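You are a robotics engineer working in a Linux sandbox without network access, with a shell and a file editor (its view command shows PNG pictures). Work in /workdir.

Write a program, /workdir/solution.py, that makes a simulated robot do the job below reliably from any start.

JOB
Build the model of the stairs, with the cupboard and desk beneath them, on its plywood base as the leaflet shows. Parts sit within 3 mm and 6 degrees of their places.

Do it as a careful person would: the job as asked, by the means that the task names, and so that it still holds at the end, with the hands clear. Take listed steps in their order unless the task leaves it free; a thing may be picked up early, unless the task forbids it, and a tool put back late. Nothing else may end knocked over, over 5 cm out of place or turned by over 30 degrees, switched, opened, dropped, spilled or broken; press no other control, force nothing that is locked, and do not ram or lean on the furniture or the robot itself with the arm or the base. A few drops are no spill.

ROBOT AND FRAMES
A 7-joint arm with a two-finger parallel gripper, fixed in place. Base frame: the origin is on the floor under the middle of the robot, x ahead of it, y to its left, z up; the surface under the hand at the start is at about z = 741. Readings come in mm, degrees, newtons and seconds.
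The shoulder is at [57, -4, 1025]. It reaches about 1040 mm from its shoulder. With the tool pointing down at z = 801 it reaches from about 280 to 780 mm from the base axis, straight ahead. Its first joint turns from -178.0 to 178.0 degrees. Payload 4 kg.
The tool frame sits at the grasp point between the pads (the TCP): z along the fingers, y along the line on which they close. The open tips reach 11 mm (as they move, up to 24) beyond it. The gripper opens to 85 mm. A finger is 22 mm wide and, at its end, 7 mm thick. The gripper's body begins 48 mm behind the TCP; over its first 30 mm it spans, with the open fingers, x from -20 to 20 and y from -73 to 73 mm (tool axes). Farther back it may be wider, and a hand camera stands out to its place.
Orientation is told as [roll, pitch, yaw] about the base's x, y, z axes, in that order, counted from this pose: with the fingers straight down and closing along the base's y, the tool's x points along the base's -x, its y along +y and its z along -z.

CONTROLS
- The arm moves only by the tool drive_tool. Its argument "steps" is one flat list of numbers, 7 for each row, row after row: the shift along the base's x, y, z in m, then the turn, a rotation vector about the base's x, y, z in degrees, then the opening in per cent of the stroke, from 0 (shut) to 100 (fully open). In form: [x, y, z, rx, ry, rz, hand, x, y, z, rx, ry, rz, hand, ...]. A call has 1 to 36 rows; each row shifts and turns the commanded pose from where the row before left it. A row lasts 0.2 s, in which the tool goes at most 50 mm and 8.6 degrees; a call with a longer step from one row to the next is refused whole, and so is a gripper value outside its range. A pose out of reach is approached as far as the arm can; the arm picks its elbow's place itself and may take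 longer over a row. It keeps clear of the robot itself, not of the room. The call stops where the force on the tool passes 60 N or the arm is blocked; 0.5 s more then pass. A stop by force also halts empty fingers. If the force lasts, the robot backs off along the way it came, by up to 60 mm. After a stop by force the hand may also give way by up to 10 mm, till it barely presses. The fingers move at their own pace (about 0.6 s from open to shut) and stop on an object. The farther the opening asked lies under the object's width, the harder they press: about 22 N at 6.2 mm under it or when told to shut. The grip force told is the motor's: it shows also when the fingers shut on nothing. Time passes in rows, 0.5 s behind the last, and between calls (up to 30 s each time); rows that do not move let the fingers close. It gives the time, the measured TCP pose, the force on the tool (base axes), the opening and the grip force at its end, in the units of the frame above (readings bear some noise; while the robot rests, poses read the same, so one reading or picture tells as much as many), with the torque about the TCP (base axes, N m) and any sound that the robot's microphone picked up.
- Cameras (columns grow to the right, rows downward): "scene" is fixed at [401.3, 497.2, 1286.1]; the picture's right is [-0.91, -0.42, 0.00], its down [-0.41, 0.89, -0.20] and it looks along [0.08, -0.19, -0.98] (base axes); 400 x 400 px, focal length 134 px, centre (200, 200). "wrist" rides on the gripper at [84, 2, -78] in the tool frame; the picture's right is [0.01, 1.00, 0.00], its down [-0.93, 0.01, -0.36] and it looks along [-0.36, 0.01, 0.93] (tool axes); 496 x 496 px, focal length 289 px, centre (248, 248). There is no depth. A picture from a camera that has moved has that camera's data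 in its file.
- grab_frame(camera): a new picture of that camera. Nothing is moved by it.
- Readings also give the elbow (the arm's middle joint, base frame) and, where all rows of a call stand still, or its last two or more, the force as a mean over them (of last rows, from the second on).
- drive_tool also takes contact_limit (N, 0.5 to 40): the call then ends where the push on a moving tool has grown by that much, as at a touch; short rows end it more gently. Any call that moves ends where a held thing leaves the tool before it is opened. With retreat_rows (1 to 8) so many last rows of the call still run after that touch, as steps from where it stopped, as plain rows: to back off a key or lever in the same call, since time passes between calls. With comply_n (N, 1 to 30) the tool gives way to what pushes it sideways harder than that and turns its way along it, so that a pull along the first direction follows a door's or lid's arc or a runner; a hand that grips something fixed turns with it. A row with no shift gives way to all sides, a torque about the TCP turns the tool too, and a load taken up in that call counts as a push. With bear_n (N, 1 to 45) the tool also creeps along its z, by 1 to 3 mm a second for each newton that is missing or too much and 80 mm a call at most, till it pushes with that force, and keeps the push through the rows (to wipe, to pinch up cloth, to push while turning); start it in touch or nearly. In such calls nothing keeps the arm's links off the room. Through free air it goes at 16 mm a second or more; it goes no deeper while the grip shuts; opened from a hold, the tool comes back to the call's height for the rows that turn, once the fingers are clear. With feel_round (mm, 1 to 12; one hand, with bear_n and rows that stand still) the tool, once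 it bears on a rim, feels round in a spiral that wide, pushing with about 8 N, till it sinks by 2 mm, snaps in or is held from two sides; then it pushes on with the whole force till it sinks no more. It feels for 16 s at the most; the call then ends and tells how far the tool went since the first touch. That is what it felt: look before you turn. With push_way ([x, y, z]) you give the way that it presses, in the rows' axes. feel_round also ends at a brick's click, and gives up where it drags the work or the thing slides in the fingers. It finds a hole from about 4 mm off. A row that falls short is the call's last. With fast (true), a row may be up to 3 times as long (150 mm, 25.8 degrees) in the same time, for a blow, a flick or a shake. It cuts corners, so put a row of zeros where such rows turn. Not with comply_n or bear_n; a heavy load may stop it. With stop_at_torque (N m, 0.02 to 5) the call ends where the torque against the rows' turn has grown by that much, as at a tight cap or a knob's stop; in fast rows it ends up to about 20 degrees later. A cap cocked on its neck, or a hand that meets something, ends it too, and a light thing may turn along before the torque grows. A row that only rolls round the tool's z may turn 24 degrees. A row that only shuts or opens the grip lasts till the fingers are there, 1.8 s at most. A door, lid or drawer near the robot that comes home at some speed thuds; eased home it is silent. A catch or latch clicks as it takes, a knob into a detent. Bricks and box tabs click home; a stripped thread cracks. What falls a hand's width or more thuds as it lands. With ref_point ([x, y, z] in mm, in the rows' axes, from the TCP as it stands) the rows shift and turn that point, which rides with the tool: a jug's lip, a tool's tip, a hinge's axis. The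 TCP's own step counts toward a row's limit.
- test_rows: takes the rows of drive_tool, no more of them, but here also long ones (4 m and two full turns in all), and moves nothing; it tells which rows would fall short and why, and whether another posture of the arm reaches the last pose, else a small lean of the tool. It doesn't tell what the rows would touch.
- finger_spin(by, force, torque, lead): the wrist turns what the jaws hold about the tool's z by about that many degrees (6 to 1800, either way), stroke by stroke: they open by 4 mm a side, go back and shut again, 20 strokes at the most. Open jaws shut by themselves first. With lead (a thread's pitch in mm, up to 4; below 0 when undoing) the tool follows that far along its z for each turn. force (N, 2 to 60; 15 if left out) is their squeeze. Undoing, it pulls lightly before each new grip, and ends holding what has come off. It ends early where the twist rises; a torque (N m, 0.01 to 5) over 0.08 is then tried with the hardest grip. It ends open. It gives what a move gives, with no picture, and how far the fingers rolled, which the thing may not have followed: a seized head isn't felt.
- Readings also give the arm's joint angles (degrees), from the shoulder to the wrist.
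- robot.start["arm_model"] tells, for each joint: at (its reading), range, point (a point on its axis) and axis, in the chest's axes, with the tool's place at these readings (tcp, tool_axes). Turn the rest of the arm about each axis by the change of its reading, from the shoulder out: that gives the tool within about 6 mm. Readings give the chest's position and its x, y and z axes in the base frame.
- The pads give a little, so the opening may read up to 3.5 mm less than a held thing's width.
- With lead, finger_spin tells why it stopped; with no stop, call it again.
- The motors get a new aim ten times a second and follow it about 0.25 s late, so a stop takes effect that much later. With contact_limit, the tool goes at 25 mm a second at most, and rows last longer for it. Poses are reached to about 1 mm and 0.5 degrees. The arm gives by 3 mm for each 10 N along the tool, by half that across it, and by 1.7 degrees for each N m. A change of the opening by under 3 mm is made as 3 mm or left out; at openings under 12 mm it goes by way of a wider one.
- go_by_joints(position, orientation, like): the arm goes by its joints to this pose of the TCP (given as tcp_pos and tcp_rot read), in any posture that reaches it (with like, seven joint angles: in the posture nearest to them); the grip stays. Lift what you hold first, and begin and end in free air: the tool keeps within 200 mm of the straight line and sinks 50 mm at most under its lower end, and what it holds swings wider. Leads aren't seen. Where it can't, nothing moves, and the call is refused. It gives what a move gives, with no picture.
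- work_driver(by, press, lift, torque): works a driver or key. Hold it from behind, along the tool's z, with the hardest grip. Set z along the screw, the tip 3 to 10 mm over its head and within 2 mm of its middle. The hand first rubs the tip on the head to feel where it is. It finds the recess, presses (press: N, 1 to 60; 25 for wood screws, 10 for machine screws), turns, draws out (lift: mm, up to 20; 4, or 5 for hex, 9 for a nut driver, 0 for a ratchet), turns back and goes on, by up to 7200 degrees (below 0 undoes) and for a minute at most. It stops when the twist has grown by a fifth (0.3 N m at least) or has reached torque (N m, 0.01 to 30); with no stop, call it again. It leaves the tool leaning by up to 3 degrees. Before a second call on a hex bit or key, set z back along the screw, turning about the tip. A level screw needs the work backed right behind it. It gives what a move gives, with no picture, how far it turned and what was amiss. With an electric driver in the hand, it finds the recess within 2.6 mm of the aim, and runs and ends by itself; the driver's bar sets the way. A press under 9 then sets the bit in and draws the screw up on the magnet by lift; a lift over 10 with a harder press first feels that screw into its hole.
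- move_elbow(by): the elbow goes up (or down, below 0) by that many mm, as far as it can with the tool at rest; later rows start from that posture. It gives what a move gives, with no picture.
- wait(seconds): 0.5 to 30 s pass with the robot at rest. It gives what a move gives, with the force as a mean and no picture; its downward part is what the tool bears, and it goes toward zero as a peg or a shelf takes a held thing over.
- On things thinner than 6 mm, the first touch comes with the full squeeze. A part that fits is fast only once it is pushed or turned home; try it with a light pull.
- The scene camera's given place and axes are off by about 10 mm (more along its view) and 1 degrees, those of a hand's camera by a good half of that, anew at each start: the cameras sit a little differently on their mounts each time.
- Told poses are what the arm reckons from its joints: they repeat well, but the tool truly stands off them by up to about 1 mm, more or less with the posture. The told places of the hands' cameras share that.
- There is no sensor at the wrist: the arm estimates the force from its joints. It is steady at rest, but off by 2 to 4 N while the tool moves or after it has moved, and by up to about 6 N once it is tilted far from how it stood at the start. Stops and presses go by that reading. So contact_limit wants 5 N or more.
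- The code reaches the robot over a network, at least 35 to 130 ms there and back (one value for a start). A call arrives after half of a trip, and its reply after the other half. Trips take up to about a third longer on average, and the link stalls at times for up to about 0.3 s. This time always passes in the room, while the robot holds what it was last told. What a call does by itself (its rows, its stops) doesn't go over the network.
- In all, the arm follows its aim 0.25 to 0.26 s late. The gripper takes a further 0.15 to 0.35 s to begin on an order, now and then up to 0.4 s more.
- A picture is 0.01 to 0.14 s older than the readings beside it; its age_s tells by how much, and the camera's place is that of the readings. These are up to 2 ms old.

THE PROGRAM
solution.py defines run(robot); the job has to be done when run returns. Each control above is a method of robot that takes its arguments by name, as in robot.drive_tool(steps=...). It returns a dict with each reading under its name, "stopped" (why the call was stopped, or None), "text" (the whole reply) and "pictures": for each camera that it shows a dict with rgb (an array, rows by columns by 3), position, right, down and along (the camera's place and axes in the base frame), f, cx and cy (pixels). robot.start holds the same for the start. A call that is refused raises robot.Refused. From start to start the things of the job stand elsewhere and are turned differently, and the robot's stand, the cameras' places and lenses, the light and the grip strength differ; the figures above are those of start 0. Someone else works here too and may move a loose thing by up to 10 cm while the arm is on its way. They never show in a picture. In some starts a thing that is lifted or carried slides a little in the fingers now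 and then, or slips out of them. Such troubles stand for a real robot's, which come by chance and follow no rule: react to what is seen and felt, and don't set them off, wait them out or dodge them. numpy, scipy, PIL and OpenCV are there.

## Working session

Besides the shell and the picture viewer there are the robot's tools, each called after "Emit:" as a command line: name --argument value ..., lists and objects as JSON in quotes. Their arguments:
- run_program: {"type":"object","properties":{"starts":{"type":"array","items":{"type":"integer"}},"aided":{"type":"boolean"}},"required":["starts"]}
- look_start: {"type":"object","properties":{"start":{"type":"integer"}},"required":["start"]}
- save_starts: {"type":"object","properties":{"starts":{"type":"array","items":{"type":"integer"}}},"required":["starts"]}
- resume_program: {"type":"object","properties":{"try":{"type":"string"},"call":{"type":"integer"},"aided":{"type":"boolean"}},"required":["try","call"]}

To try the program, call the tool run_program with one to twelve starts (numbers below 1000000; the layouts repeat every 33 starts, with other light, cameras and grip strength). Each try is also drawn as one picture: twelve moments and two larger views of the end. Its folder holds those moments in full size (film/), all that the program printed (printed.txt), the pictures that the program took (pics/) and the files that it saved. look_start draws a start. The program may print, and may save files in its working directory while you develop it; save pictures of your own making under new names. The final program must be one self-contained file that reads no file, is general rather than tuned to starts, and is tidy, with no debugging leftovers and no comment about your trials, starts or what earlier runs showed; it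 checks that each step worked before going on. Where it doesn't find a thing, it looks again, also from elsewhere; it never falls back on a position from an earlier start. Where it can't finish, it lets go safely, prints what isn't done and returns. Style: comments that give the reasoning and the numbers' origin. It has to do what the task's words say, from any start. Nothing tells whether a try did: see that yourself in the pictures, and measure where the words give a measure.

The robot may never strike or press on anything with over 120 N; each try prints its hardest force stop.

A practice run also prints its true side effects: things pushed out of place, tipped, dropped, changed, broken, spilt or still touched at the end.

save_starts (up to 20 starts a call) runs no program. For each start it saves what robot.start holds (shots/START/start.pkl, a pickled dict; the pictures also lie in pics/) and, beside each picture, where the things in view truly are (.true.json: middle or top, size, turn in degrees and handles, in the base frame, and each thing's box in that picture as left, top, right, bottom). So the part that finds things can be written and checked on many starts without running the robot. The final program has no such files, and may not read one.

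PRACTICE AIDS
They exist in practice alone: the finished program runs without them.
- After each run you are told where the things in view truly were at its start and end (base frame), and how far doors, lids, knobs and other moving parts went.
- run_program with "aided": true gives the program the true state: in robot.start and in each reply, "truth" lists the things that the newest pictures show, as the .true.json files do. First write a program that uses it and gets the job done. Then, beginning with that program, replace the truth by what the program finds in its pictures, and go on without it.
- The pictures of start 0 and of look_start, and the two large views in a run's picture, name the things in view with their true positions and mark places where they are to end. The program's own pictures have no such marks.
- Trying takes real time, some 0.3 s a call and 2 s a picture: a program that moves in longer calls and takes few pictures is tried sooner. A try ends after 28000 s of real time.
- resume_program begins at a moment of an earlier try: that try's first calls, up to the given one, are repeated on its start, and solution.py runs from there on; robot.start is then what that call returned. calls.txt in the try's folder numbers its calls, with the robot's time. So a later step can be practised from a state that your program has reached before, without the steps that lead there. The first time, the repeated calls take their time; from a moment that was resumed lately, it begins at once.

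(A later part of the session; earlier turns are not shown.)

```bash
cd /workdir; cat src/20_models.py src/25_plan.py src/05_dev.py tools/e2.py tools/devlog.py tools/sm.py tools/ed.py
```

```text
# ----------------------------------------------------------------------------
# The kit. Sizes are measured from the parts. The model frame has its origin in
# the middle of the base's top, x up the stairs, y to the wall string and z up.
# A part's own frame has the axes that it will have in the finished model.
# ----------------------------------------------------------------------------

BASE_THICK, SLOT_DEPTH, TREAD_THICK, TENON = 18.0, 8.0, 6.0, 17.0
RUN, RISE, FIRST_RISE = 40.0, 26.0, 28.0
STRING_Y, CUPBOARD_X, LEG_X = 40.0, -14.0, 88.5
STEP_X = -102.0 + RUN * np.arange(6)          # pins and holes of the strings
STEP_Z = FIRST_RISE + RISE * np.arange(6)     # over a string's foot
PITCH = np.degrees(np.arctan2(RISE, RUN))
RAIL_AXES = turn(-PITCH * EY)                 # x along the handrail


def pin(x, y, z, height, radius):
    return x, y, [(z, radius), (z + height - 2, radius), (z + height, radius / 2)]


def holes(places, z_top, z_bottom, radius):
    return [(circle(x, y, z, radius), n) for x, y in places
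            for z, n in ((z_top, EZ), (z_bottom, -EZ)) if z is not None]


def plate(outline, thickness=12.0):
    """An upright board with a convex outline in x and z."""
    return Solid([(x, y, z) for x, z in outline for y in (-thickness / 2, thickness / 2)])


def open_string_boards():
    def soffit(x):
        return 8 + (x + 80) * RISE / RUN
    boards = [box((-120, -80), 12, (0, FIRST_RISE)), box((106, 120), 12, (0, STEP_Z[5]))]
    for k in range(1, 6):
        a, b = -120 + RUN * k, min(-80 + RUN * k, 106)
        boards.append(plate([(a, soffit(a)), (b, soffit(b)), (b, STEP_Z[k]), (a, STEP_Z[k])]))
    return boards


def rail_pieces():
    """A 12 x 10 bar with rounded corners, and a block at each end."""
    section = [(i * y, j * z / np.cos(np.radians(PITCH))) for y, z in ((5.95, 3.7), (4.65, 5))
               for i in (-1, 1) for j in (-1, 1)]
    bar = Solid([(x, y, z + x * RISE / RUN) for x in (-92.15, 92.15) for y, z in section])
    return [bar] + [box((92.15 * s, 107.85 * s), 15.7, (58.15 * s, 71.85 * s)) for s in (-1, 1)]


BASE = Shape("wood", [box(296, 128, (-BASE_THICK, 0))],
             [(rectangle(x, y, 0, length + 0.6, width + 0.6), EZ) for x, y, length, width in
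              ((0, STRING_Y, 240, 12), (-100, -STRING_Y, 40, 12), (113, -STRING_Y, 14, 12), (LEG_X, 0, 12, 50))],
             [pin(CUPBOARD_X + x, 6, 0, 9.5, 2.5) for x in (-11, 11)], spacing=4.0)
CUPBOARD = Shape("wood", [box(44, 50, (0, 56)), box((22, 38), 50, (30, 40))],
                 [(rectangle(0, 0, 56, 40.9, 46.9), EZ)], [pin(32, 0, 40, 6, 2)], slate=[EZ])
LEG = Shape("wood", [box(12, 50, (0, 48))], turned=[pin(0, 0, 48, 6, 2)], spacing=2.5)
WELL = Shape("wood", [box(89.5, 50, (0, 4))] + [box(89.5, (21.6 * s, 25 * s), (4, 14)) for s in (-1, 1)]
             + [box((41.35 * s, 44.75 * s), 43.2, (4, 14)) for s in (-1, 1)],
             holes(((-35.25, 0), (35.25, 0)), 4, 0, 2.4))
LID = Shape("wood", [box(89.4, (-27.8, 25), (0, 2.5)), box(82, 42, (-3, 0)),      # top, plug and splayed lip
                     Solid([(x, y, z) for x in (-44.7, 44.7)
                            for y, z in ((-27.8, 2.5), (-25.7, 0), (-28.1, -13.4), (-30.6, -13))])])
WALL_STRING = Shape("wood", [box((x - 18, x + 22), 12, (0, z)) for x, z in zip(STEP_X, STEP_Z)],
                    turned=[pin(x, 0, z, 6, 2.5) for x, z in zip(STEP_X, STEP_Z)], slate=[EY, -EY], spacing=4.0)
OPEN_STRING = Shape("white", open_string_boards(),
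                    [(circle(x, 0, z, 2.8), EZ) for x, z in zip(STEP_X, STEP_Z)], spacing=4.0)
TREAD = Shape("wood", [box(43, 100, (0, TREAD_THICK))], holes(((0, -STRING_Y), (0, STRING_Y)), TREAD_THICK, 0, 2.9))
TENON_PROFILE = [(0, 0), (0, 1.3), (2, 2.5), (TENON, 2.5)]
BALUSTER = Shape("white", turned=[(0, 0, TENON_PROFILE + [
    (TENON, 5), (31, 5), (34.5, 3.8), (40.3, 5), (90, 4.2), (95, 2.6), (95, 0)])])
NEWEL = Shape("brown", turned=[(0, 0, TENON_PROFILE + [
    (TENON, 6.9), (38, 6.9), (42, 4.4), (49, 6.3), (73, 4.7), (77, 6.9), (97, 6.9),
    (97, 2.5), (105, 2.5), (107, 1.3), (107, 0)])])
RAIL = Shape("brown", rail_pieces(), holes([(-100, 0)], -58, -72, 2.9) + holes([(100, 0)], 72, 58, 2.9),
             spacing=2.0, most=30)
LEAFLET = Shape("white", [Solid([(x, y, z) for x in (-210, 210)
                                 for y, z in ((0, 5.4), (150, 265.2), (151, 264.6), (1, 4.8))])], spacing=10.0)


def fitting(x, y, length, width, height):
    return box((x - length / 2, x + length / 2), (y - width / 2, y + width / 2), (-BASE_THICK, height - BASE_THICK))


# The racks are fixed to the bench like the base, so they are given in the model frame.
MAT_X, MAT_Y = (-550, 530), (-250, 430)
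POST_RACK = Shape("white", [fitting(303.5, -180, 242, 32, 22)])
RACKS = [POST_RACK] + [Shape("white", bars, spacing=10.0) for bars in (
    [fitting(x, -6, 10, 208, 10) for x in (210, 260, 342, 392)] + [fitting(301, 93, 192, 10, 5)],
    [fitting(-243, y, 87, 18, 18) for y in (-120, 93.5)] + [fitting(-242, -13, 15, 196, 6)],
    [fitting(x, -165, 12, 50, 12) for x in (-70, 70)] + [fitting(0, -144, 128, 10, 5)],
    [fitting(x, -177.5, 10, 30, 15) for x in (-375, -325)] + [fitting(-350, -167, 40, 10, 5)])]
# The wall, and room for whatever stands on the bench beyond the mat's ends.
SURROUNDINGS = [Shape("white", [solid], spacing=100.0) for solid in (
    fitting(0, MAT_Y[1] + 100, 1600, 200, 900),
    fitting(MAT_X[0] - 170, 90, 300, 680, 80), fitting(MAT_X[1] + 170, 90, 300, 680, 80))]


FINGER_WIDTH = 22.0


def tip_reach(opening):
    """How far the fingertips stand beyond the TCP: they swing on 57.5 mm links."""
    return np.sqrt(57.5 ** 2 - (opening / 2 - 5.7) ** 2) - 32.6


def finger_solids(opening):
    """Pad, backing and links of both fingers, in the tool frame."""
    y, tip = opening / 2, tip_reach(opening)
    knuckle = 64 + 0.11 * opening
    outlines = [(FINGER_WIDTH, [(y, tip), (y + 7.5, tip), (y + 7.5, tip - 38), (y, tip - 38)]),
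                (FINGER_WIDTH, [(y + 7, tip - 12), (y + 14, tip - 38), (y + 7, tip - 38)]),
                (42, [(y + 2, tip - 39), (y + 15, tip - 38), (y + 32, tip - 44), (knuckle, tip - 80),
                      (knuckle, tip - 96), (40, -95), (10, -95), (y + 1, tip - 48)])]
    return [Solid([(x, side * v, z) for v, z in outline for x in (-width / 2, width / 2)])
            for width, outline in outlines for side in (-1, 1)]


# Palm, wrist, camera, its bracket, the arm's own camera housing and the cable box, in the tool frame,
# as the fixed camera shows them. The link behind the wrist is flattened and does not turn with the tool.
HAND_BODY = np.vstack([solid.cloud(11) for solid in (
    box(42, 80, (-90, -60)), Solid(np.vstack([circle(0, 0, z, 39) for z in (-225, -84)])),
    box((72, 106), 40, (-114, -74)), box((36, 85), 20, (-120, -104)),
    box((35, 75), 94, (-165, -135)), box((-59, -36), 44, (-128, -82)))])
WRIST_LINK = np.vstack([circle(0, 0, z, 39, 18) * (1, 1 + min(-z - 225, 60) / 200, 1) for z in range(-240, -350, -15)])


@functools.lru_cache(maxsize=None)
def finger_cloud(opening):
    return np.vstack([solid.cloud(6 if k < 4 else 12) for k, solid in enumerate(finger_solids(opening))])


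# ----------------------------------------------------------------------------
# How each kind of part lies, is held and goes in.
# ----------------------------------------------------------------------------

# pose is the tool's, in the part's frame. A rough grip only serves to set a part on another face.
Grip = collections.namedtuple("Grip", "cost pose width rough")
# Near the bench the hand can lean 55 degrees with its camera up and 38 with it down: a quarter turn in all.
WIDE_LEANS = (0, 20, 36, 45, 54)


def grips(point, across, width, depths, cost=0.0, approach=-EZ, leans=(0, 15, 30, 45), cants=(0,), rough=False):
    """Ways to pinch a part at a point. Both tips pass the point by one of the depths, the first being the best.

    The hand may lean either way along the pads, or be canted a little across them.
    """
    axes, found = pose(point, np.column_stack([np.cross(across, approach), across, approach])), []
    leans, cants = (np.union1d(angles, np.negative(angles)) for angles in (leans, cants))
    for (k, depth), lean, cant, half in itertools.product(enumerate(depths), leans, cants, (0, 180)):
        depth += abs(np.sin(np.radians([cant, lean]))) @ (width / 2, -FINGER_WIDTH / 2)
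        tool = axes @ shift(z=depth) @ turn(cant * EX) @ turn(lean * EY) @ turn(half * EZ) @ shift(z=-tip_reach(width))
        found.append(Grip(cost + abs(lean) / 20 + abs(cant) / 6 + 1.5 * k, tool, width, rough))
    return found


def rough_grips(point, across, width, depth, *approaches, cost=1.0, leans=WIDE_LEANS):
    return [grip for way in approaches for grip in grips(point, across, width, [depth], cost, way, leans, rough=True)]


def post_grips(z, width, *elsewhere):
    """Near the top, from above or from the side. A fallen post may have to be taken elsewhere: (z, width)."""
    return grips((0, 0, z), EY, width, [12]) + grips((0, 0, z), EY, width, [9, width / 2], 1, EX, WIDE_LEANS) + [
        grip for z, width in elsewhere for grip in rough_grips((0, 0, z), EY, width, 4, EX, cost=3, leans=(0, 25, 50))]


def string_grips(point, *elsewhere):
    """Over the centre of mass. A fallen string is stood up by its top step, and shifted by (point, across, width)."""
    return grips(point, EY, 12, [12]) + [
        grip for z in (145, 153) for grip in rough_grips((100, 0, z), EX, 40, 6, EY, -EY, cost=(z - 141) / 4)] + [
        grip for hold in elsewhere for grip in rough_grips(*hold, 5, EY, -EY, cost=4, leans=(0, 20, 40))]


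class Kind:
    """
    rests   how it usually lies on the bench, up to a turn about the vertical
    faces   how it can lie on a flat top after a fall; the first is the proper way
    drops   (turn, height) from which it may be let go, to fall onto the first face
    entry   how far over its place it first meets its pins or slots
    push    the force (N) that it bears there without turning in the weakest grip
    camera  the sides (model bearings) from which the hand's camera sees it go in well
    clear   the share of its outline that pictures show as clear edges when it is where it is thought to be
    twins   the turns that leave it the same
    decoy   a turn that leaves it looking nearly the same from afar
    """

    def __init__(self, name, shape, rests, faces, holds, entry, push, camera, clear, twins=(), drops=(), decoy=None):
        self.name, self.shape, self.entry, self.push, self.camera = name, shape, entry, push, camera
        self.rests, self.faces, self.twins = rests, [shape.laid(turn(face)) for face in faces], [np.eye(4), *twins]
        self.clear, self.decoy, self.layings = clear, decoy, [(face, face) for face in self.faces]
        self.layings[1:1] = [(shift(z=height) @ shape.laid(turn(tilt)), self.faces[0]) for tilt, height in drops]
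        self.grips = [grip for grip in sorted(holds, key=lambda grip: grip.cost)
                      if shape.distance(apply(grip.pose, finger_cloud(grip.width + 10))).min() > 0.5]

    def nearest_twin(self, T, other):
        """Of the poses that look the same as T, the one that is turned least from another."""
        return min((T @ twin for twin in self.twins), key=lambda U: norm(turn_between(other, U)))

    def up(self, T):
        """At pose T, the upward normal of the face that the part most nearly lies on."""
        return max((T[:3, :3] @ twin[:3, :3] @ face[2, :3] for twin in self.twins for face in self.faces),
                   key=lambda normal: normal[2])


HALF_TURN, ANY_TURN = [turn(180 * EZ)], [turn(a * EZ) for a in range(15, 360, 15)]
UPRIGHT = np.zeros(3)
LID_LIES = -12.0 * EX              # on a flat top the lid lies on its lip and its plug

CUPBOARDS = Kind(
    "cupboard", CUPBOARD, [shift()], [UPRIGHT, 90 * EX, -90 * EX, -90 * EY, 62 * EY, 180 * EX],
    [grip for d in (0, -12, 12) for grip in
     grips((d, 0, 56), EY, 50, [24, 17, 11], abs(d) / 6) + grips((0, d, 56), EX, 44, [8.5], 3 + abs(d) / 6)]
    + rough_grips((0, 0, 28), EY, 50, 12, EX, -EX, EZ) + rough_grips((8, 0, 35), EX, 60, 12, EY, -EY),
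    entry=9.5, push=10, camera=(0, 180), clear=0.73)
LEGS = Kind(
    "desk leg", LEG, [shift()], [UPRIGHT, 90 * EY, 90 * EX],
    grips((0, 0, 48), EX, 12, [23]) + grips((0, 0, 48), EY, 50, [23], 2)
    + rough_grips((0, 0, 26), EY, 50, 6, EX) + rough_grips((0, 0, 26), EX, 12, 8, EY),
    entry=SLOT_DEPTH, push=10, camera=(90, 180), clear=0.6, twins=HALF_TURN)
WELLS = Kind(
    "desk well", WELL, [shift()], [UPRIGHT, 180 * EX, -90 * EY, 90 * EX],
    grips((0, 0, 14), EY, 50, [13, 10, 7]) + grips((43, 0, 14), EX, 3.4, [8, 5], 4)
    + rough_grips((15, 0, 7), EY, 50, 6.5, EZ, -EZ) + rough_grips((38, 19, 7), EZ, 14, 17, -EY),
    entry=6, push=6, camera=(0, 180), clear=0.83, twins=HALF_TURN)
LIDS = Kind(
    "desk lid", LID, [shift(z=6) @ turn(LID_LIES)] + [shift(z=16) @ turn(tilt * EX) for tilt in (-5, 0, 5)],
    [LID_LIES, 180 * EX, 90 * EY, -90 * EY],
    # Fingers that end on the splayed lip slide up it. So they pass its edge, or else pinch the top alone.
    [grip for x in (0, -25, 25) for grip in
     grips((x, -2.5, -6.7), turn(LID_LIES)[1, :3], 57.5, [4], abs(x) / 15, -turn(LID_LIES)[2, :3])
     + grips((x, -1.5, 0), EY, 53.6, [0.7], 4 + abs(x) / 15)]
    + rough_grips((0, -2.8, 0), EY, 55.6, 3, EZ),
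    entry=13.5, push=6, camera=(0, 180), clear=0.73, drops=[(LID_LIES, 7)], decoy=turn(180 * EZ, -1.4 * EY))
WALL_STRINGS, OPEN_STRINGS = (Kind(
    name, shape, [shift(z=2)], [UPRIGHT, 90 * EX, -90 * EX], holds, entry=SLOT_DEPTH, push=6, camera=(180,), clear=clear)
    for name, shape, holds, clear in (
        ("wall string", WALL_STRING, string_grips((32, 0, 95), ((-50, 0, 27), EZ, 54)), 0.62),
        ("open string", OPEN_STRING, string_grips((24, 0, 93), ((113, 0, 60), EX, 14), ((113, 0, 20), EX, 14),
                                                  ((-94, 0, 14), EZ, 28)), 0.85)))
TREADS = Kind(       # on the ladder, on the mat, or with one edge fallen off the ladder's end
    "tread", TREAD, [shift(z=10) @ turn(90 * EZ), shift(), shift(z=7) @ turn(11 * EY), shift(z=8.5) @ turn(23 * EY)],
    [UPRIGHT, 90 * EY],
    [grip for y in (0, -17, 17, -36, 36) for grip in grips((0, y, 0), EX, 43, [5, 0.4, -1.2], abs(y) / 25, cants=(0, 6))]
    + rough_grips((-21.5, 0, 3), EZ, 6, 14, EX),
    entry=6, push=6, camera=(90,), clear=0.85, twins=HALF_TURN, drops=[(UPRIGHT, 7), (45 * EY, 0)])
BALUSTERS, NEWELS = (Kind(
    name, shape, [shift(z=5)], [90 * EY], holds, entry=TENON, push=8, camera=(90, 180), clear=clear, twins=ANY_TURN)
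    for name, shape, holds, clear in (
        ("baluster", BALUSTER, post_grips(80, 9, (24, 10), (50, 10), (92, 8.6), (5, 5)), 0.72),
        ("newel post", NEWEL, post_grips(87, 14, (28, 14), (55, 12.6), (5, 5)), 0.6)))
RAILS = Kind(
    "handrail", RAIL, [shift(z=18) @ turn(roll * EX) @ inv(RAIL_AXES) for roll in (-90, 90)],
    [PITCH * EY, 90 * EX, -90 * EX],
    [grip for s in (0, 26, 36) for grip in grips(s * RAIL_AXES[:3, 0], EY, 12, [11, 8, 5], s / 40, leans=(0, 15, 30))]
    + [grip for s in (0, -30, 30) for side in (-EY, EY)
       for grip in grips(s * RAIL_AXES[:3, 0], RAIL_AXES[:3, 2], 10, [7], abs(s) / 40, side, (0, 15, 30), rough=True)],
    entry=10, push=6, camera=(180,), clear=0.7, twins=[turn(180 * EY)], decoy=turn(180 * RAIL_AXES[:3, 0]))


class Part:
    """One part of the kit: its place in the model frame, the parts it rests on, and its pose once found."""

    def __init__(self, kind, place, *mates):
        self.kind, self.shape, self.place, self.mates = kind, kind.shape, shift(*place), mates
        self.release = np.eye(4)      # where the fingers let go of it, seen from its place
        self.pose, self.fitted = None, False


def leaflet_steps():
    """The parts in the leaflet's order."""
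    step_z = STEP_Z - SLOT_DEPTH
    post_z = step_z + TREAD_THICK - TENON
    cupboard, leg = Part(CUPBOARDS, (CUPBOARD_X, 0, 0)), Part(LEGS, (LEG_X, 0, -SLOT_DEPTH))
    well = Part(WELLS, (LEG_X - 35.25, 0, 40), cupboard, leg)
    lid = Part(LIDS, (LEG_X - 35.25, 0, 54), well)
    strings = [Part(WALL_STRINGS, (0, STRING_Y, -SLOT_DEPTH)), Part(OPEN_STRINGS, (0, -STRING_Y, -SLOT_DEPTH))]
    treads = [Part(TREADS, (x, 0, z), *strings) for x, z in zip(STEP_X, step_z)]
    # Behind the second tread the cupboard leaves 4.5 mm for a 7.5 mm finger. That tread is set on its
    # pin with its back edge raised over the cupboard's top, and sinks the last 8 mm by itself.
    treads[1].release = shift(z=5.3) @ turn(-10.5 * EY)
    balusters, newels = ([Part(kind, (STEP_X[k], -STRING_Y, post_z[k]), treads[k]) for k in steps]
                         for kind, steps in ((BALUSTERS, (1, 2, 3, 4)), (NEWELS, (0, 5))))
    rail = Part(RAILS, (STEP_X.mean(), -STRING_Y, post_z.mean() + 97 + 7), *newels)
    return [cupboard, leg, well, lid, *strings, *treads, *balusters, *newels, rail]


NOTES = []
def note(*a):
    s = " ".join(f"{x:.2f}" if isinstance(x, (float, np.floating)) else str(x) for x in a)
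    NOTES.append(s)
    if ECHO[0]: print(s)
ECHO = [False]
import warnings; warnings.simplefilter("ignore")
def ps(T): return "(" + " ".join(f"{x:.1f}" for x in T[:3,3]) + " | " + " ".join(f"{x:.1f}" for x in Rotation.from_matrix(T[:3,:3]).as_euler('xyz',degrees=True)) + ")"
MARKS = []
def mark(view, shape, T):
    MARKS.append((getattr(view, "id", -1), next(k for k, v in globals().items() if v is shape), T))
def against(view, part, T):
    c = apply(T, part.shape.centre)
    near = [t for t in getattr(view, "truth", None) or [] if t["name"].split()[-1] in part.kind.name or part.kind.name in t["name"]]
    if not near: return ""
    t = min(near, key=lambda t: norm(t["centre"] - c))
    return f"TRUE {np.round(t['centre'] - c, 1)} foot {t['foot_top_z'][0] - apply(T, part.shape.corners)[:, 2].min():.1f} tilt {t.get('tilt')}"
def checkpoint(*a): pass
_prepare=Builder.prepare;_run=run;_B=Builder
def run(robot):
    global Builder
    b=begin(robot);Builder=lambda *a:b
    if RESUME: b.prepare=lambda:None
    try: _run(b.arm.robot)
    except Exception: note(traceback.format_exc());print(traceback.format_exc()[-300:])
    checkpoint(b,'end');finish(b)


# ---- DEV ----
import pickle, time, traceback, os, base64
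np.set_printoptions(precision=2,suppress=True,linewidth=200)
LOG=[];CHECK={};RESUME=None
class Spy:
    def __init__(s,r): s.r=r; s.n=0; s.start=r.start; s.Refused=r.Refused; s.last=r.start; s.truth=None
    def __getattr__(s,k):
        f=getattr(s.r,k)
        def g(**kw):
            s.n+=1
            try: o=f(**kw)
            except s.r.Refused as e: note('REFUSED',k,e); raise
            if o.get('truth') is not None: s.truth=o['truth']
            if k!='grab_frame':
                s.last=o
                extra=[l for l in o['text'].split('\n') if l.split(':')[0] not in('t','tcp_pos','tcp_rot','force','torque','opening','finger_force','joint angles','elbow','chest position','chest axes') and not l.startswith('joints allow') and 'as much as was asked' not in l and 'mean' not in l[:30] and l.strip()]
                if extra or k!='drive_tool': note(f'  [{s.n}]',k,' / '.join(extra)[:300].replace('out of reach, approached as far as the arm can:','OOR'),[int(x) for x in o['joint angles']])
            return o
        return g
_view=Arm.view
def _logged(self):
    v=_view(self); v.id=len(LOG); v.truth=self.robot.truth
    LOG.append(dict(jpg=cv2.imencode('.jpg',v.rgb,[1,93,cv2.IMWRITE_JPEG_SAMPLING_FACTOR,cv2.IMWRITE_JPEG_SAMPLING_FACTOR_444])[1],f=v.f,told=v.told,tool=v.tool,opening=v.opening,call=self.robot.n,truth=self.robot.truth))
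    return v
Arm.view=_logged
def checkpoint(b,name):
    a=b.arm;CHECK[name]=dict(call=a.robot.n,aim=a.aim,grip=a.grip,strength=a.strength,camera=a.camera,mount=a.mount.copy(),parts=[(p.pose,p.fitted) for p in b.parts],held=b.parts.index(b.held) if b.held else None,
        own={k:(tuple(v) if isinstance(v,Grip) else v) for k,v in vars(b).items() if k not in('arm','parts','held','unknown','handled','tries')})
    note('== checkpoint',name,'call',a.robot.n,'t',a.robot.last['t'],'real',int(time.time()-T0))
def begin(robot):
    global T0;T0=time.time()
    robot=Spy(robot)
    if not RESUME: return Builder(robot,leaflet_steps())
    c=pickle.loads(base64.b64decode(RESUME));robot.n=c['call'];robot.start=robot.wait(seconds=.5)
    b=Builder(robot,leaflet_steps());restore(b,c);return b
def restore(b,c):
    a=b.arm;a.aim,a.grip,a.camera,a.mount=c['aim'],c['grip'],c['camera'],c['mount'];vars(b).update(c['own']);a.strength=c.get('strength',50)
    for p,(T,f) in zip(b.parts,c['parts']): p.pose,p.fitted=T,f
    b.held=None if c['held'] is None else b.parts[c['held']];b.unknown=[]
def finish(b):
    open('notes.txt','w').write('\n'.join(NOTES)+'\n')
    pickle.dump(dict(log=LOG,base=b.base,mount=b.arm.mount,marks=MARKS,check=CHECK),open('log.pkl','wb'))
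# sm.py RUN... : one line a part: tries, troubles
import sys,glob,re
for a in sys.argv[1:]:
  for d in sorted(glob.glob(f'/workdir/runs/{a}*')):
    try: L=open(d+'/notes.txt').read().split('\n')
    except OSError: continue
    f=[float(re.search(r' (-?\d\.\d\d) ',l)[1]) for l in L if l.startswith('found')][:19];nx=[float(re.search(r' (-?\d\.\d\d) ',l)[1]) for l in L if l.startswith('   next')]
    out=f"{d.split('/')[-1]} found {len(f)} min {min(f,default=0)} false {max(nx,default=0)} |";rv=[]
    for l in L:
        if l.startswith('== check'): out+=f" {l.split()[2]}:"+(l.split()[-1] if 'end' in l else '')
        elif l.startswith(' down'): out+='.'
        elif l.startswith('stopover'): out+='R'
        elif l.startswith('FORCED'): out+='F'
        elif l.startswith('SECOND'): out+='2'
        elif l.startswith(' doubt'): out+='?'
        elif l.startswith(' felt'): out+='f'
        elif l.startswith('slide'): out+='S'
        elif l.startswith(' held'):
            v=[float(x) for x in re.search(r'\((.*?)\)',l)[1].replace('|','').split()]
            if sum(x*x for x in v)>6: out+=f"~{l.split()[1]}"
        elif l.startswith('TROUBLE'): out+='['+' '.join(l.split()[-4:])+']'
        elif l.startswith('REVIEW'):
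            v=[float(x) for x in re.search(r'\((.*?)\)',l)[1].replace('|','').split()];rv.append((float(re.search(r' (\d\.\d\d) ',l)[1]),sum(x*x for x in v[:3])**.5,sum(x*x for x in v[3:])**.5))
        elif 'Error' in l or 'Trouble:' in l or 'REFUSED' in l: out+=' !!'+l[-70:]
    if rv: out+=' review sup %.2f off %.1f rot %.1f'%(min(r[0] for r in rv),max(r[1] for r in rv),max(r[2] for r in rv))
    print(re.sub(r' \d+:\.(?= )','',out).replace('out of the fingers','drop'))
def sub(f,*pairs):
    import glob
    f,=glob.glob(f'/workdir/src/{f}*');s=open(f).read()
    for a,b in zip(pairs[::2],pairs[1::2]):
        if isinstance(a,tuple):
            i=s.index(a[0]);j=s.index(a[1],i) if a[1] else len(s);s=s[:i]+b+s[j:]
        else:
            assert s.count(a)==1,(s.count(a),a);s=s.replace(a,b)
    open(f,'w').write(s)
```

```bash
cd /workdir; cat src/70_finder.py
```

```text
# ----------------------------------------------------------------------------
# Getting to know the bench: the base, the camera's mount, the leaflet, the parts.
# ----------------------------------------------------------------------------

BENCH_Z = 741.0        # as told, give or take a centimetre

# Till they have been found, parts as high as a string may stand anywhere round the base, and the leaflet behind it.
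UNSEEN = [Shape("white", [solid], spacing=100.0) for solid in (
    fitting(-360, 90, 380, 680, 170), fitting(350, 90, 360, 680, 115), fitting(0, -170, 340, 160, 115),
    Solid([(x, y, z - BASE_THICK) for x in (-380, 380) for y, z in ((70, 0), (220, 270), (430, 270), (430, 0))]))]


class Finder(Mover):

    def heading(self, angle):
        """A bearing in the model frame as a bearing in the robot's."""
        return bearing(self.base[:2, 0]) + angle

    def find_base(self):
        """With the hand's camera, from high above. The fixed camera tells where to look first."""
        guesses = [base_in(View(self.arm.picture("scene")))[1]]
        guesses += [turn(azimuth * EZ) @ shift(580, 0, BENCH_Z) @ turn(-90 * EZ) for azimuth in range(80, -60, -25)]
        self.arm.unfold()
        for self.base in guesses:
            spot = self.base[:3, 3]
            score, self.base = base_in(self.look_at(spot, 420, bearing(spot - SHOULDER), 5))
            note("base", score, ps(self.base))
            if score > 0.55:
                return
        raise Trouble("the plywood base cannot be found")

    def refit_base(self, views, freedom, mount_freedom, reaches=(6, 4, 2.5, 1.5, 1.5)):
        found = fit(BASE, self.base, views, freedom, pose(self.base[:3, 3]), self.things()[1:], reaches, mount_freedom)
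        self.base, self.arm.mount[:] = found.pose, self.arm.mount @ found.mount
        return found

    def calibrate(self):
        """The camera sits some 5 mm off its told place. Views of the base from all sides show by how much."""
        arm = self.arm
        views = [self.look_at(self.base[:3, 3], 310, self.heading(90))]
        self.refit_base(views, [8, 8, 8, 1e-4, 1e-4, 2], 1e-4, (10, 6, 4, 2.5, 1.5))
        for x, distance, angle, slant in ((0, 310, 220, 21), (-30, 290, 170, 5), (0, 300, -40, 21), (40, 240, 10, 40),
                                          (-50, 215, 0, 21), (60, 215, 90, 21), (55, 215, 180, 21)):
            views.append(self.look_at(apply(self.base, x * EX), distance, self.heading(angle), slant))
            self.refit_base(views, [5, 5, 5, 1e-4, 1e-4, 1], [5, 5, 5, 0.7, 0.7, 0.7], (14, 10, 6, 4, 2.5, 1.5))

        # Pictures tell the camera's height over the base, but only a touch tells the fingers'.
        arm.try_strength()
        arm.set_grip(13)
        above = self.base @ shift(45, -10, tip_reach(arm.grip) + 14) @ hand_axes(180)
        self.travel(above)
        if arm.drive(straight(above, shift(z=-24) @ above, 1.5), contact_limit=6):
            raise Trouble("the base is not where it seems to be")
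        error = shift(z=apply(inv(self.base) @ arm.tool, tip_reach(arm.opening) * EZ)[2])
        arm.glide([above])
        told = above @ arm.camera
        self.base, arm.mount[:] = error @ self.base, inv(told) @ error @ told @ arm.mount
        found = self.refit_base(views, [2, 2, 1e-4, 1e-4, 1e-4, 0.5], [2, 2, 2, 0.3, 0.3, 0.3])
        note("calibrated", arm.strength, found.support, error[2, 3], ps(self.base), ps(arm.mount))

    def overview(self):
        """Pictures of the whole mat from above, and closer ones from the side of the slender posts in their rack."""
        spots = [(x, -130) for x in (0, -220, -420)] + [(x, 110) for x in (-420, -220, 0, 200, 380)]
        spots = apply(self.top, [(x, y, 0) for x, y in spots + [(380, -130), (200, -130)]])
        posts = apply(self.base, POST_RACK.centre + [(-60, 0, 50), (60, 0, 50)])
        return ([self.look_at(spot, 340, bearing(spot - SHOULDER), 8) for spot in spots]
                + [self.look_at(spot, 210, self.heading(90), 35) for spot in posts])

    def find_leaflet(self, views):
        """The hand has to keep off the leaflet. Its lower corners are bright inside and dark outside."""
        rim = [(x, 0, 0, 1) for x in range(-195, 196, 39)] + [(210 * s, h, -s, 0) for s in (-1, 1) for h in (15, 35, 55)]
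        x, h, dx, dh = np.transpose(rim)
        sheet = shift(z=5.4) @ turn(60 * EX)
        inside, outside = (apply(sheet, np.c_[x + step * dx, h + step * dh, 0 * x]) for step in (6, -6))
        places = np.array(list(itertools.product(range(-200, 200, 5), range(70, 300, 4), [0])))
        scored = []
        for yaw in np.arange(-30, 30.1, 1.5):
            points = apply(self.top, apply(turn(yaw * EZ), np.array([inside, outside]))[:, None] + places[:, None])
            score = np.zeros(len(places))
            for view in views:
                uv = view.project(points)
                (a, a_free), (b, b_free) = ([sample(image, p) for image in (view.rgb[..., 1], view.free)] for p in uv)
                score += (np.log((a + 9.0) / (b + 9.0)).clip(-0.7, 0.7) * (a_free & b_free)).sum(1)
            scored.append((score.max(), self.top @ shift(*places[score.argmax()]) @ turn(yaw * EZ)))
        start = max(scored, key=lambda s: s[0])[1]
        found = fit(LEAFLET, start, views, [5, 5, 0.5, 0.3, 0.3, 2], pose(start[:3, 3]))
        note("leaflet", found.support, ps(inv(self.top) @ found.pose))
        self.leaflet = found.pose

    def blot_known(self, views):
        """The leaflet's drawings look like parts, and the handrail's rounded corners like a tread's edge."""
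        for view in views:
            view.unblot()
            view.blot_edges(self.blockers())
            for shape, T in self.things():
                if shape in (LEAFLET, RAIL):
                    view.blot_out(shape, T)

    def may_rest(self, shape, T, margin):
        """Whether a shape would touch something that can bear it, give or take the margin, and have the room."""
        bearers = Room([thing for thing in self.blockers() if thing[0] is not LEAFLET], self.top)
        points = apply(T, shape.cloud)
        height, off_bench = bearers.height(points), apply(inv(self.top) @ T, shape.centre)[1] < MAT_Y[0] - 10
        if off_bench or height < -margin or min(height, bearers.gap(points)) > margin or overlaps(shape, T, self.things()):
            return False
        # What cuts through a board is not freed by a small shift. An upright part may stand in a slot or a hole.
        boards = Room([thing for thing in bearers.obstacles if thing[0].flat_sided], self.top)
        return T[2, 2] > 0.9 or any(boards.gap(points + 0.7 * margin * unit(np.array(way))) > -0.7
                                    for way in itertools.product((0, 1, -1), repeat=3))

    def matches(self, survey, shape, rests, keep):
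        """(score, pose) for the places where a shape may lie as in one of the rests, the best first."""
        blockers, scored = self.blockers(), []
        for rest in rests:
            upright_post = not shape.flat_sided and rest[2, 2] > 0.9
            for T in survey.candidates(shape, rest, 0 if upright_post else 360, keep):
                if self.may_rest(shape, T, 12):
                    near = best_views(survey.views, shape, T, blockers)
                    scored += [rate(shape, T, near, blockers, tilted) for tilted in (False, True)]
        return sorted(scored, key=lambda s: -s[0])

    def find_parts(self, views):
        """Give poses to as many parts as the views show."""
        # Parts with more features go first, so that a plainer shape is not laid on them.
        survey = Survey(views, self.top, MAT_X, MAT_Y)
        for kind in (OPEN_STRINGS, WALL_STRINGS, CUPBOARDS, WELLS, RAILS, NEWELS, BALUSTERS, TREADS, LIDS, LEGS):
            self.blot_known(views)
            wanted = [p for p in self.parts if p.kind is kind]
            for score, T in self.matches(survey, kind.shape, kind.rests, len(wanted) + 6):
                if self.may_rest(kind.shape, T, 6):
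                    note("found" if wanted else "   next", kind.name, score, ps(inv(self.top) @ T))
                    if not wanted or score < min(0.45, 0.6 * kind.clear):
                        break
                    wanted.pop(0).pose = kind.nearest_twin(T, self.top @ kind.rests[0])

    def hunt(self, part, views, xs, ys):
        """The score and the pose of the best match for a part that may lie on any face, anywhere, or be propped up."""
        kind, shape, place = part.kind, part.shape, self.base @ part.place
        survey, blockers, best = Survey(views, self.top, xs, ys), self.blockers(), (0.0, None)
        self.blot_known(views)

        def lying(heights):
            return [shift(z=height) @ face for face in kind.faces for height in heights]

        def rounds():
            """By its edges, or at its place; level on the mat, a rack or the base; level on the model."""
            starts = Sketch(views, self.top, blockers).candidates(shape, 16)
            scored = [rate(shape, T, best_views(views, shape, T, blockers), blockers, True) for T in starts]
            yield distinct(shape, [s for s in scored if self.may_rest(shape, s[1], 8)], 3) + [place]
            yield distinct(shape, self.matches(survey, shape, kind.rests + lying((0, 9, 18)), 3), 4)
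            model = Survey(views, self.top, *np.transpose([BASE.low - 60, BASE.high + 60])[:2])
            yield distinct(shape, self.matches(model, shape, lying(range(30, 180, 13)), 2), 3)
        for starts in rounds():
            for start in starts:
                score, T = polish(shape, start, best_views(views, shape, start, blockers), blockers)
                if score > best[0] and (norm((T - place)[:3, 3]) < 9 or self.may_rest(shape, T, 4)):
                    best = score, T
            note(" stage", best[0])
            if best[0] > 0.82 * kind.clear:
                break
        note(" hunt", [view.id for view in views], best[0], best[1] is not None and ps(inv(self.top) @ best[1]))
        if best[1] is not None:
            for view in views: mark(view, shape, best[1])
        return best

    def look_round(self, spot, distance):
        return [self.look_at(spot, distance, bearing(spot - SHOULDER) + side, 25) for side in (-80, 0, 80)]

    def look_model_over(self):
        """Pictures of the model from its open sides."""
        return [self.look_at(apply(self.base, (x, -20, z)), 270, self.heading(angle), slant) for x, z, angle, slant in
                ((-50, 70, -140, 50), (40, 50, -100, 65), (60, 50, -30, 65), (50, 170, -60, 45))]

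    def refresh(self, views, xs, ys):
        """A part that falls or is pushed may shift its loose neighbours. Follow those that the views show."""
        for part in [p for p in self.parts if p.pose is not None and not p.fitted]:
            was, part.pose = part.pose, None
            self.blot_known(views)
            if sum(view.shows(apply(was, part.shape.skin), self.blockers()).mean() for view in views) > 1.5:
                score, T = rate(part.shape, was, views, self.blockers(), True)
                if score < 0.6 * part.kind.clear:
                    score, T = self.hunt(part, views, xs, ys)
                if score > 0.75 * part.kind.clear and norm(apply(T - was, part.shape.centre)) > 2:
                    note("refreshed", part.kind.name, score, ps(inv(self.top) @ was), ps(inv(self.top) @ T))
                    was = part.kind.nearest_twin(T, was)
            part.pose = was

    def find_again(self, part):
        """Look round the place where a part was last, and failing that everywhere. A close look has to confirm it."""
        def patch(spot, half):
            return [(middle - half, middle + half) for middle in apply(inv(self.top), spot)[:2]]
        self.rise()
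        last, part.pose, part.fitted, views, best = part.pose, None, False, [], (0.0, None)
        for nearby in (True, False, False)[last is None:]:
            if nearby:
                spot = apply(self.top, apply(inv(self.top) @ last, part.shape.centre) * (1, 1, 0))
                views, area = self.look_round(spot, 320), patch(spot, 220)
                self.refresh(views, *area)
            elif len(views) < 10:
                views, area = views + self.look_model_over() + self.overview(), (MAT_X, MAT_Y)
            score, T = self.hunt(part, views, *area)
            if score > 0.3:
                spot = apply(T, part.shape.centre)
                views += self.look_round(spot, 150 + part.shape.radius)
                best = max(best, self.hunt(part, views[-3:], *patch(spot, part.shape.radius + 30)), key=lambda s: s[0])
            if best[0] > 0.75 * part.kind.clear:
                break
        if best[0] < 0.62 * part.kind.clear:
            raise Stuck(f"the {part.kind.name} cannot be found")
        part.pose = part.kind.nearest_twin(best[1], self.top if last is None else last)


def base_in(view):
    """The score and the pose of the best match for the whole base in one picture. Its open side faces the robot."""
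    survey = Survey([view], shift(z=BENCH_Z), (0, 850), (-600, 800))
    starts = [T @ turn(half * EZ) for T in survey.candidates(BASE, shift(z=BASE_THICK), 360, 5) for half in (0, 180)]
    fits = [fit(BASE, T @ shift(x, 0, z), [view], [9, 9, 10, 1e-4, 1e-4, 3], reaches=(4, 3, 2, 1.5, 1.5))
            for T in starts if apply(inv(T), SHOULDER)[1] < 0 for x in (-8, 0, 8) for z in (-15, 0, 15)]
    return max(((f.support * colour_match(BASE, f.pose, [view]) * view.shows(apply(f.pose, BASE.skin)).mean(), f.pose)
                for f in fits), key=lambda scored: scored[0])


def rate(shape, T, views, blockers, tilted):
    """Fit a shape and score it by its edges and its colour. A free tilt flatters the fit, so it costs a little."""
    tilt = 5 if tilted else 0.2
    found = fit(shape, T, views, [3, 3, 3, tilt, tilt, 4], None, blockers, (4, 3, 2, 1.5, 1.5))
    colour = colour_match(shape, found.pose, views, blockers, 0.6)
    return found.support * colour * ramp(found.count, 0, 60) - 0.03 * tilted, found.pose


def polish(shape, T, views, blockers):
    """Like rate, from a rough start: turn, tip and shift the shape for as long as that betters its score."""
    best, gain = rate(shape, T, views, blockers, True), 1.0
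    while gain > 0.01:
        score, T = best
        centre = apply(T, shape.centre)
        moves = [(turn(yaw * EZ, centre), False) for yaw in (0, 180)]
        moves += [(turn(roll * T[:3, :3] @ shape.long_axis, centre), True) for roll in range(30, 360, 30) if shape.flat_sided]
        moves += [(turn(angle * axis, centre), True) for angle in (12, 28) for axis in circle(0, 0, 0, 1, 6)]
        moves += [(pose(step * axis), True) for step in (-7, 7) for axis in T[:3, :3].T]
        best = max([best] + [rate(shape, M @ T, views, blockers, tilted) for M, tilted in moves], key=lambda s: s[0])
        gain = best[0] - score
    return best


def overlaps(shape, T, things):
    """Whether a shape would reach into one of the things, or lie under it."""
    points = apply(T, shape.skin[::2])
    inside = np.any([other.distance(apply(inv(U), points)) < -0.7 for other, U in things], 0)
    same = any(norm(apply(U, other.centre) - apply(T, shape.centre)) < 12 for other, U in things)
    return same or inside.mean() > 0.12 or in_sight(points, points[0] + 1e3 * EZ, things).mean() < 0.3


def best_views(views, shape, T, blockers):
    """The four views that show most of a shape, the best last."""
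    points = apply(T, shape.skin[::4])
    return sorted(views, key=lambda view: view.shows(points, blockers).mean() / norm(view.eye - points.mean(0)))[-4:]
```

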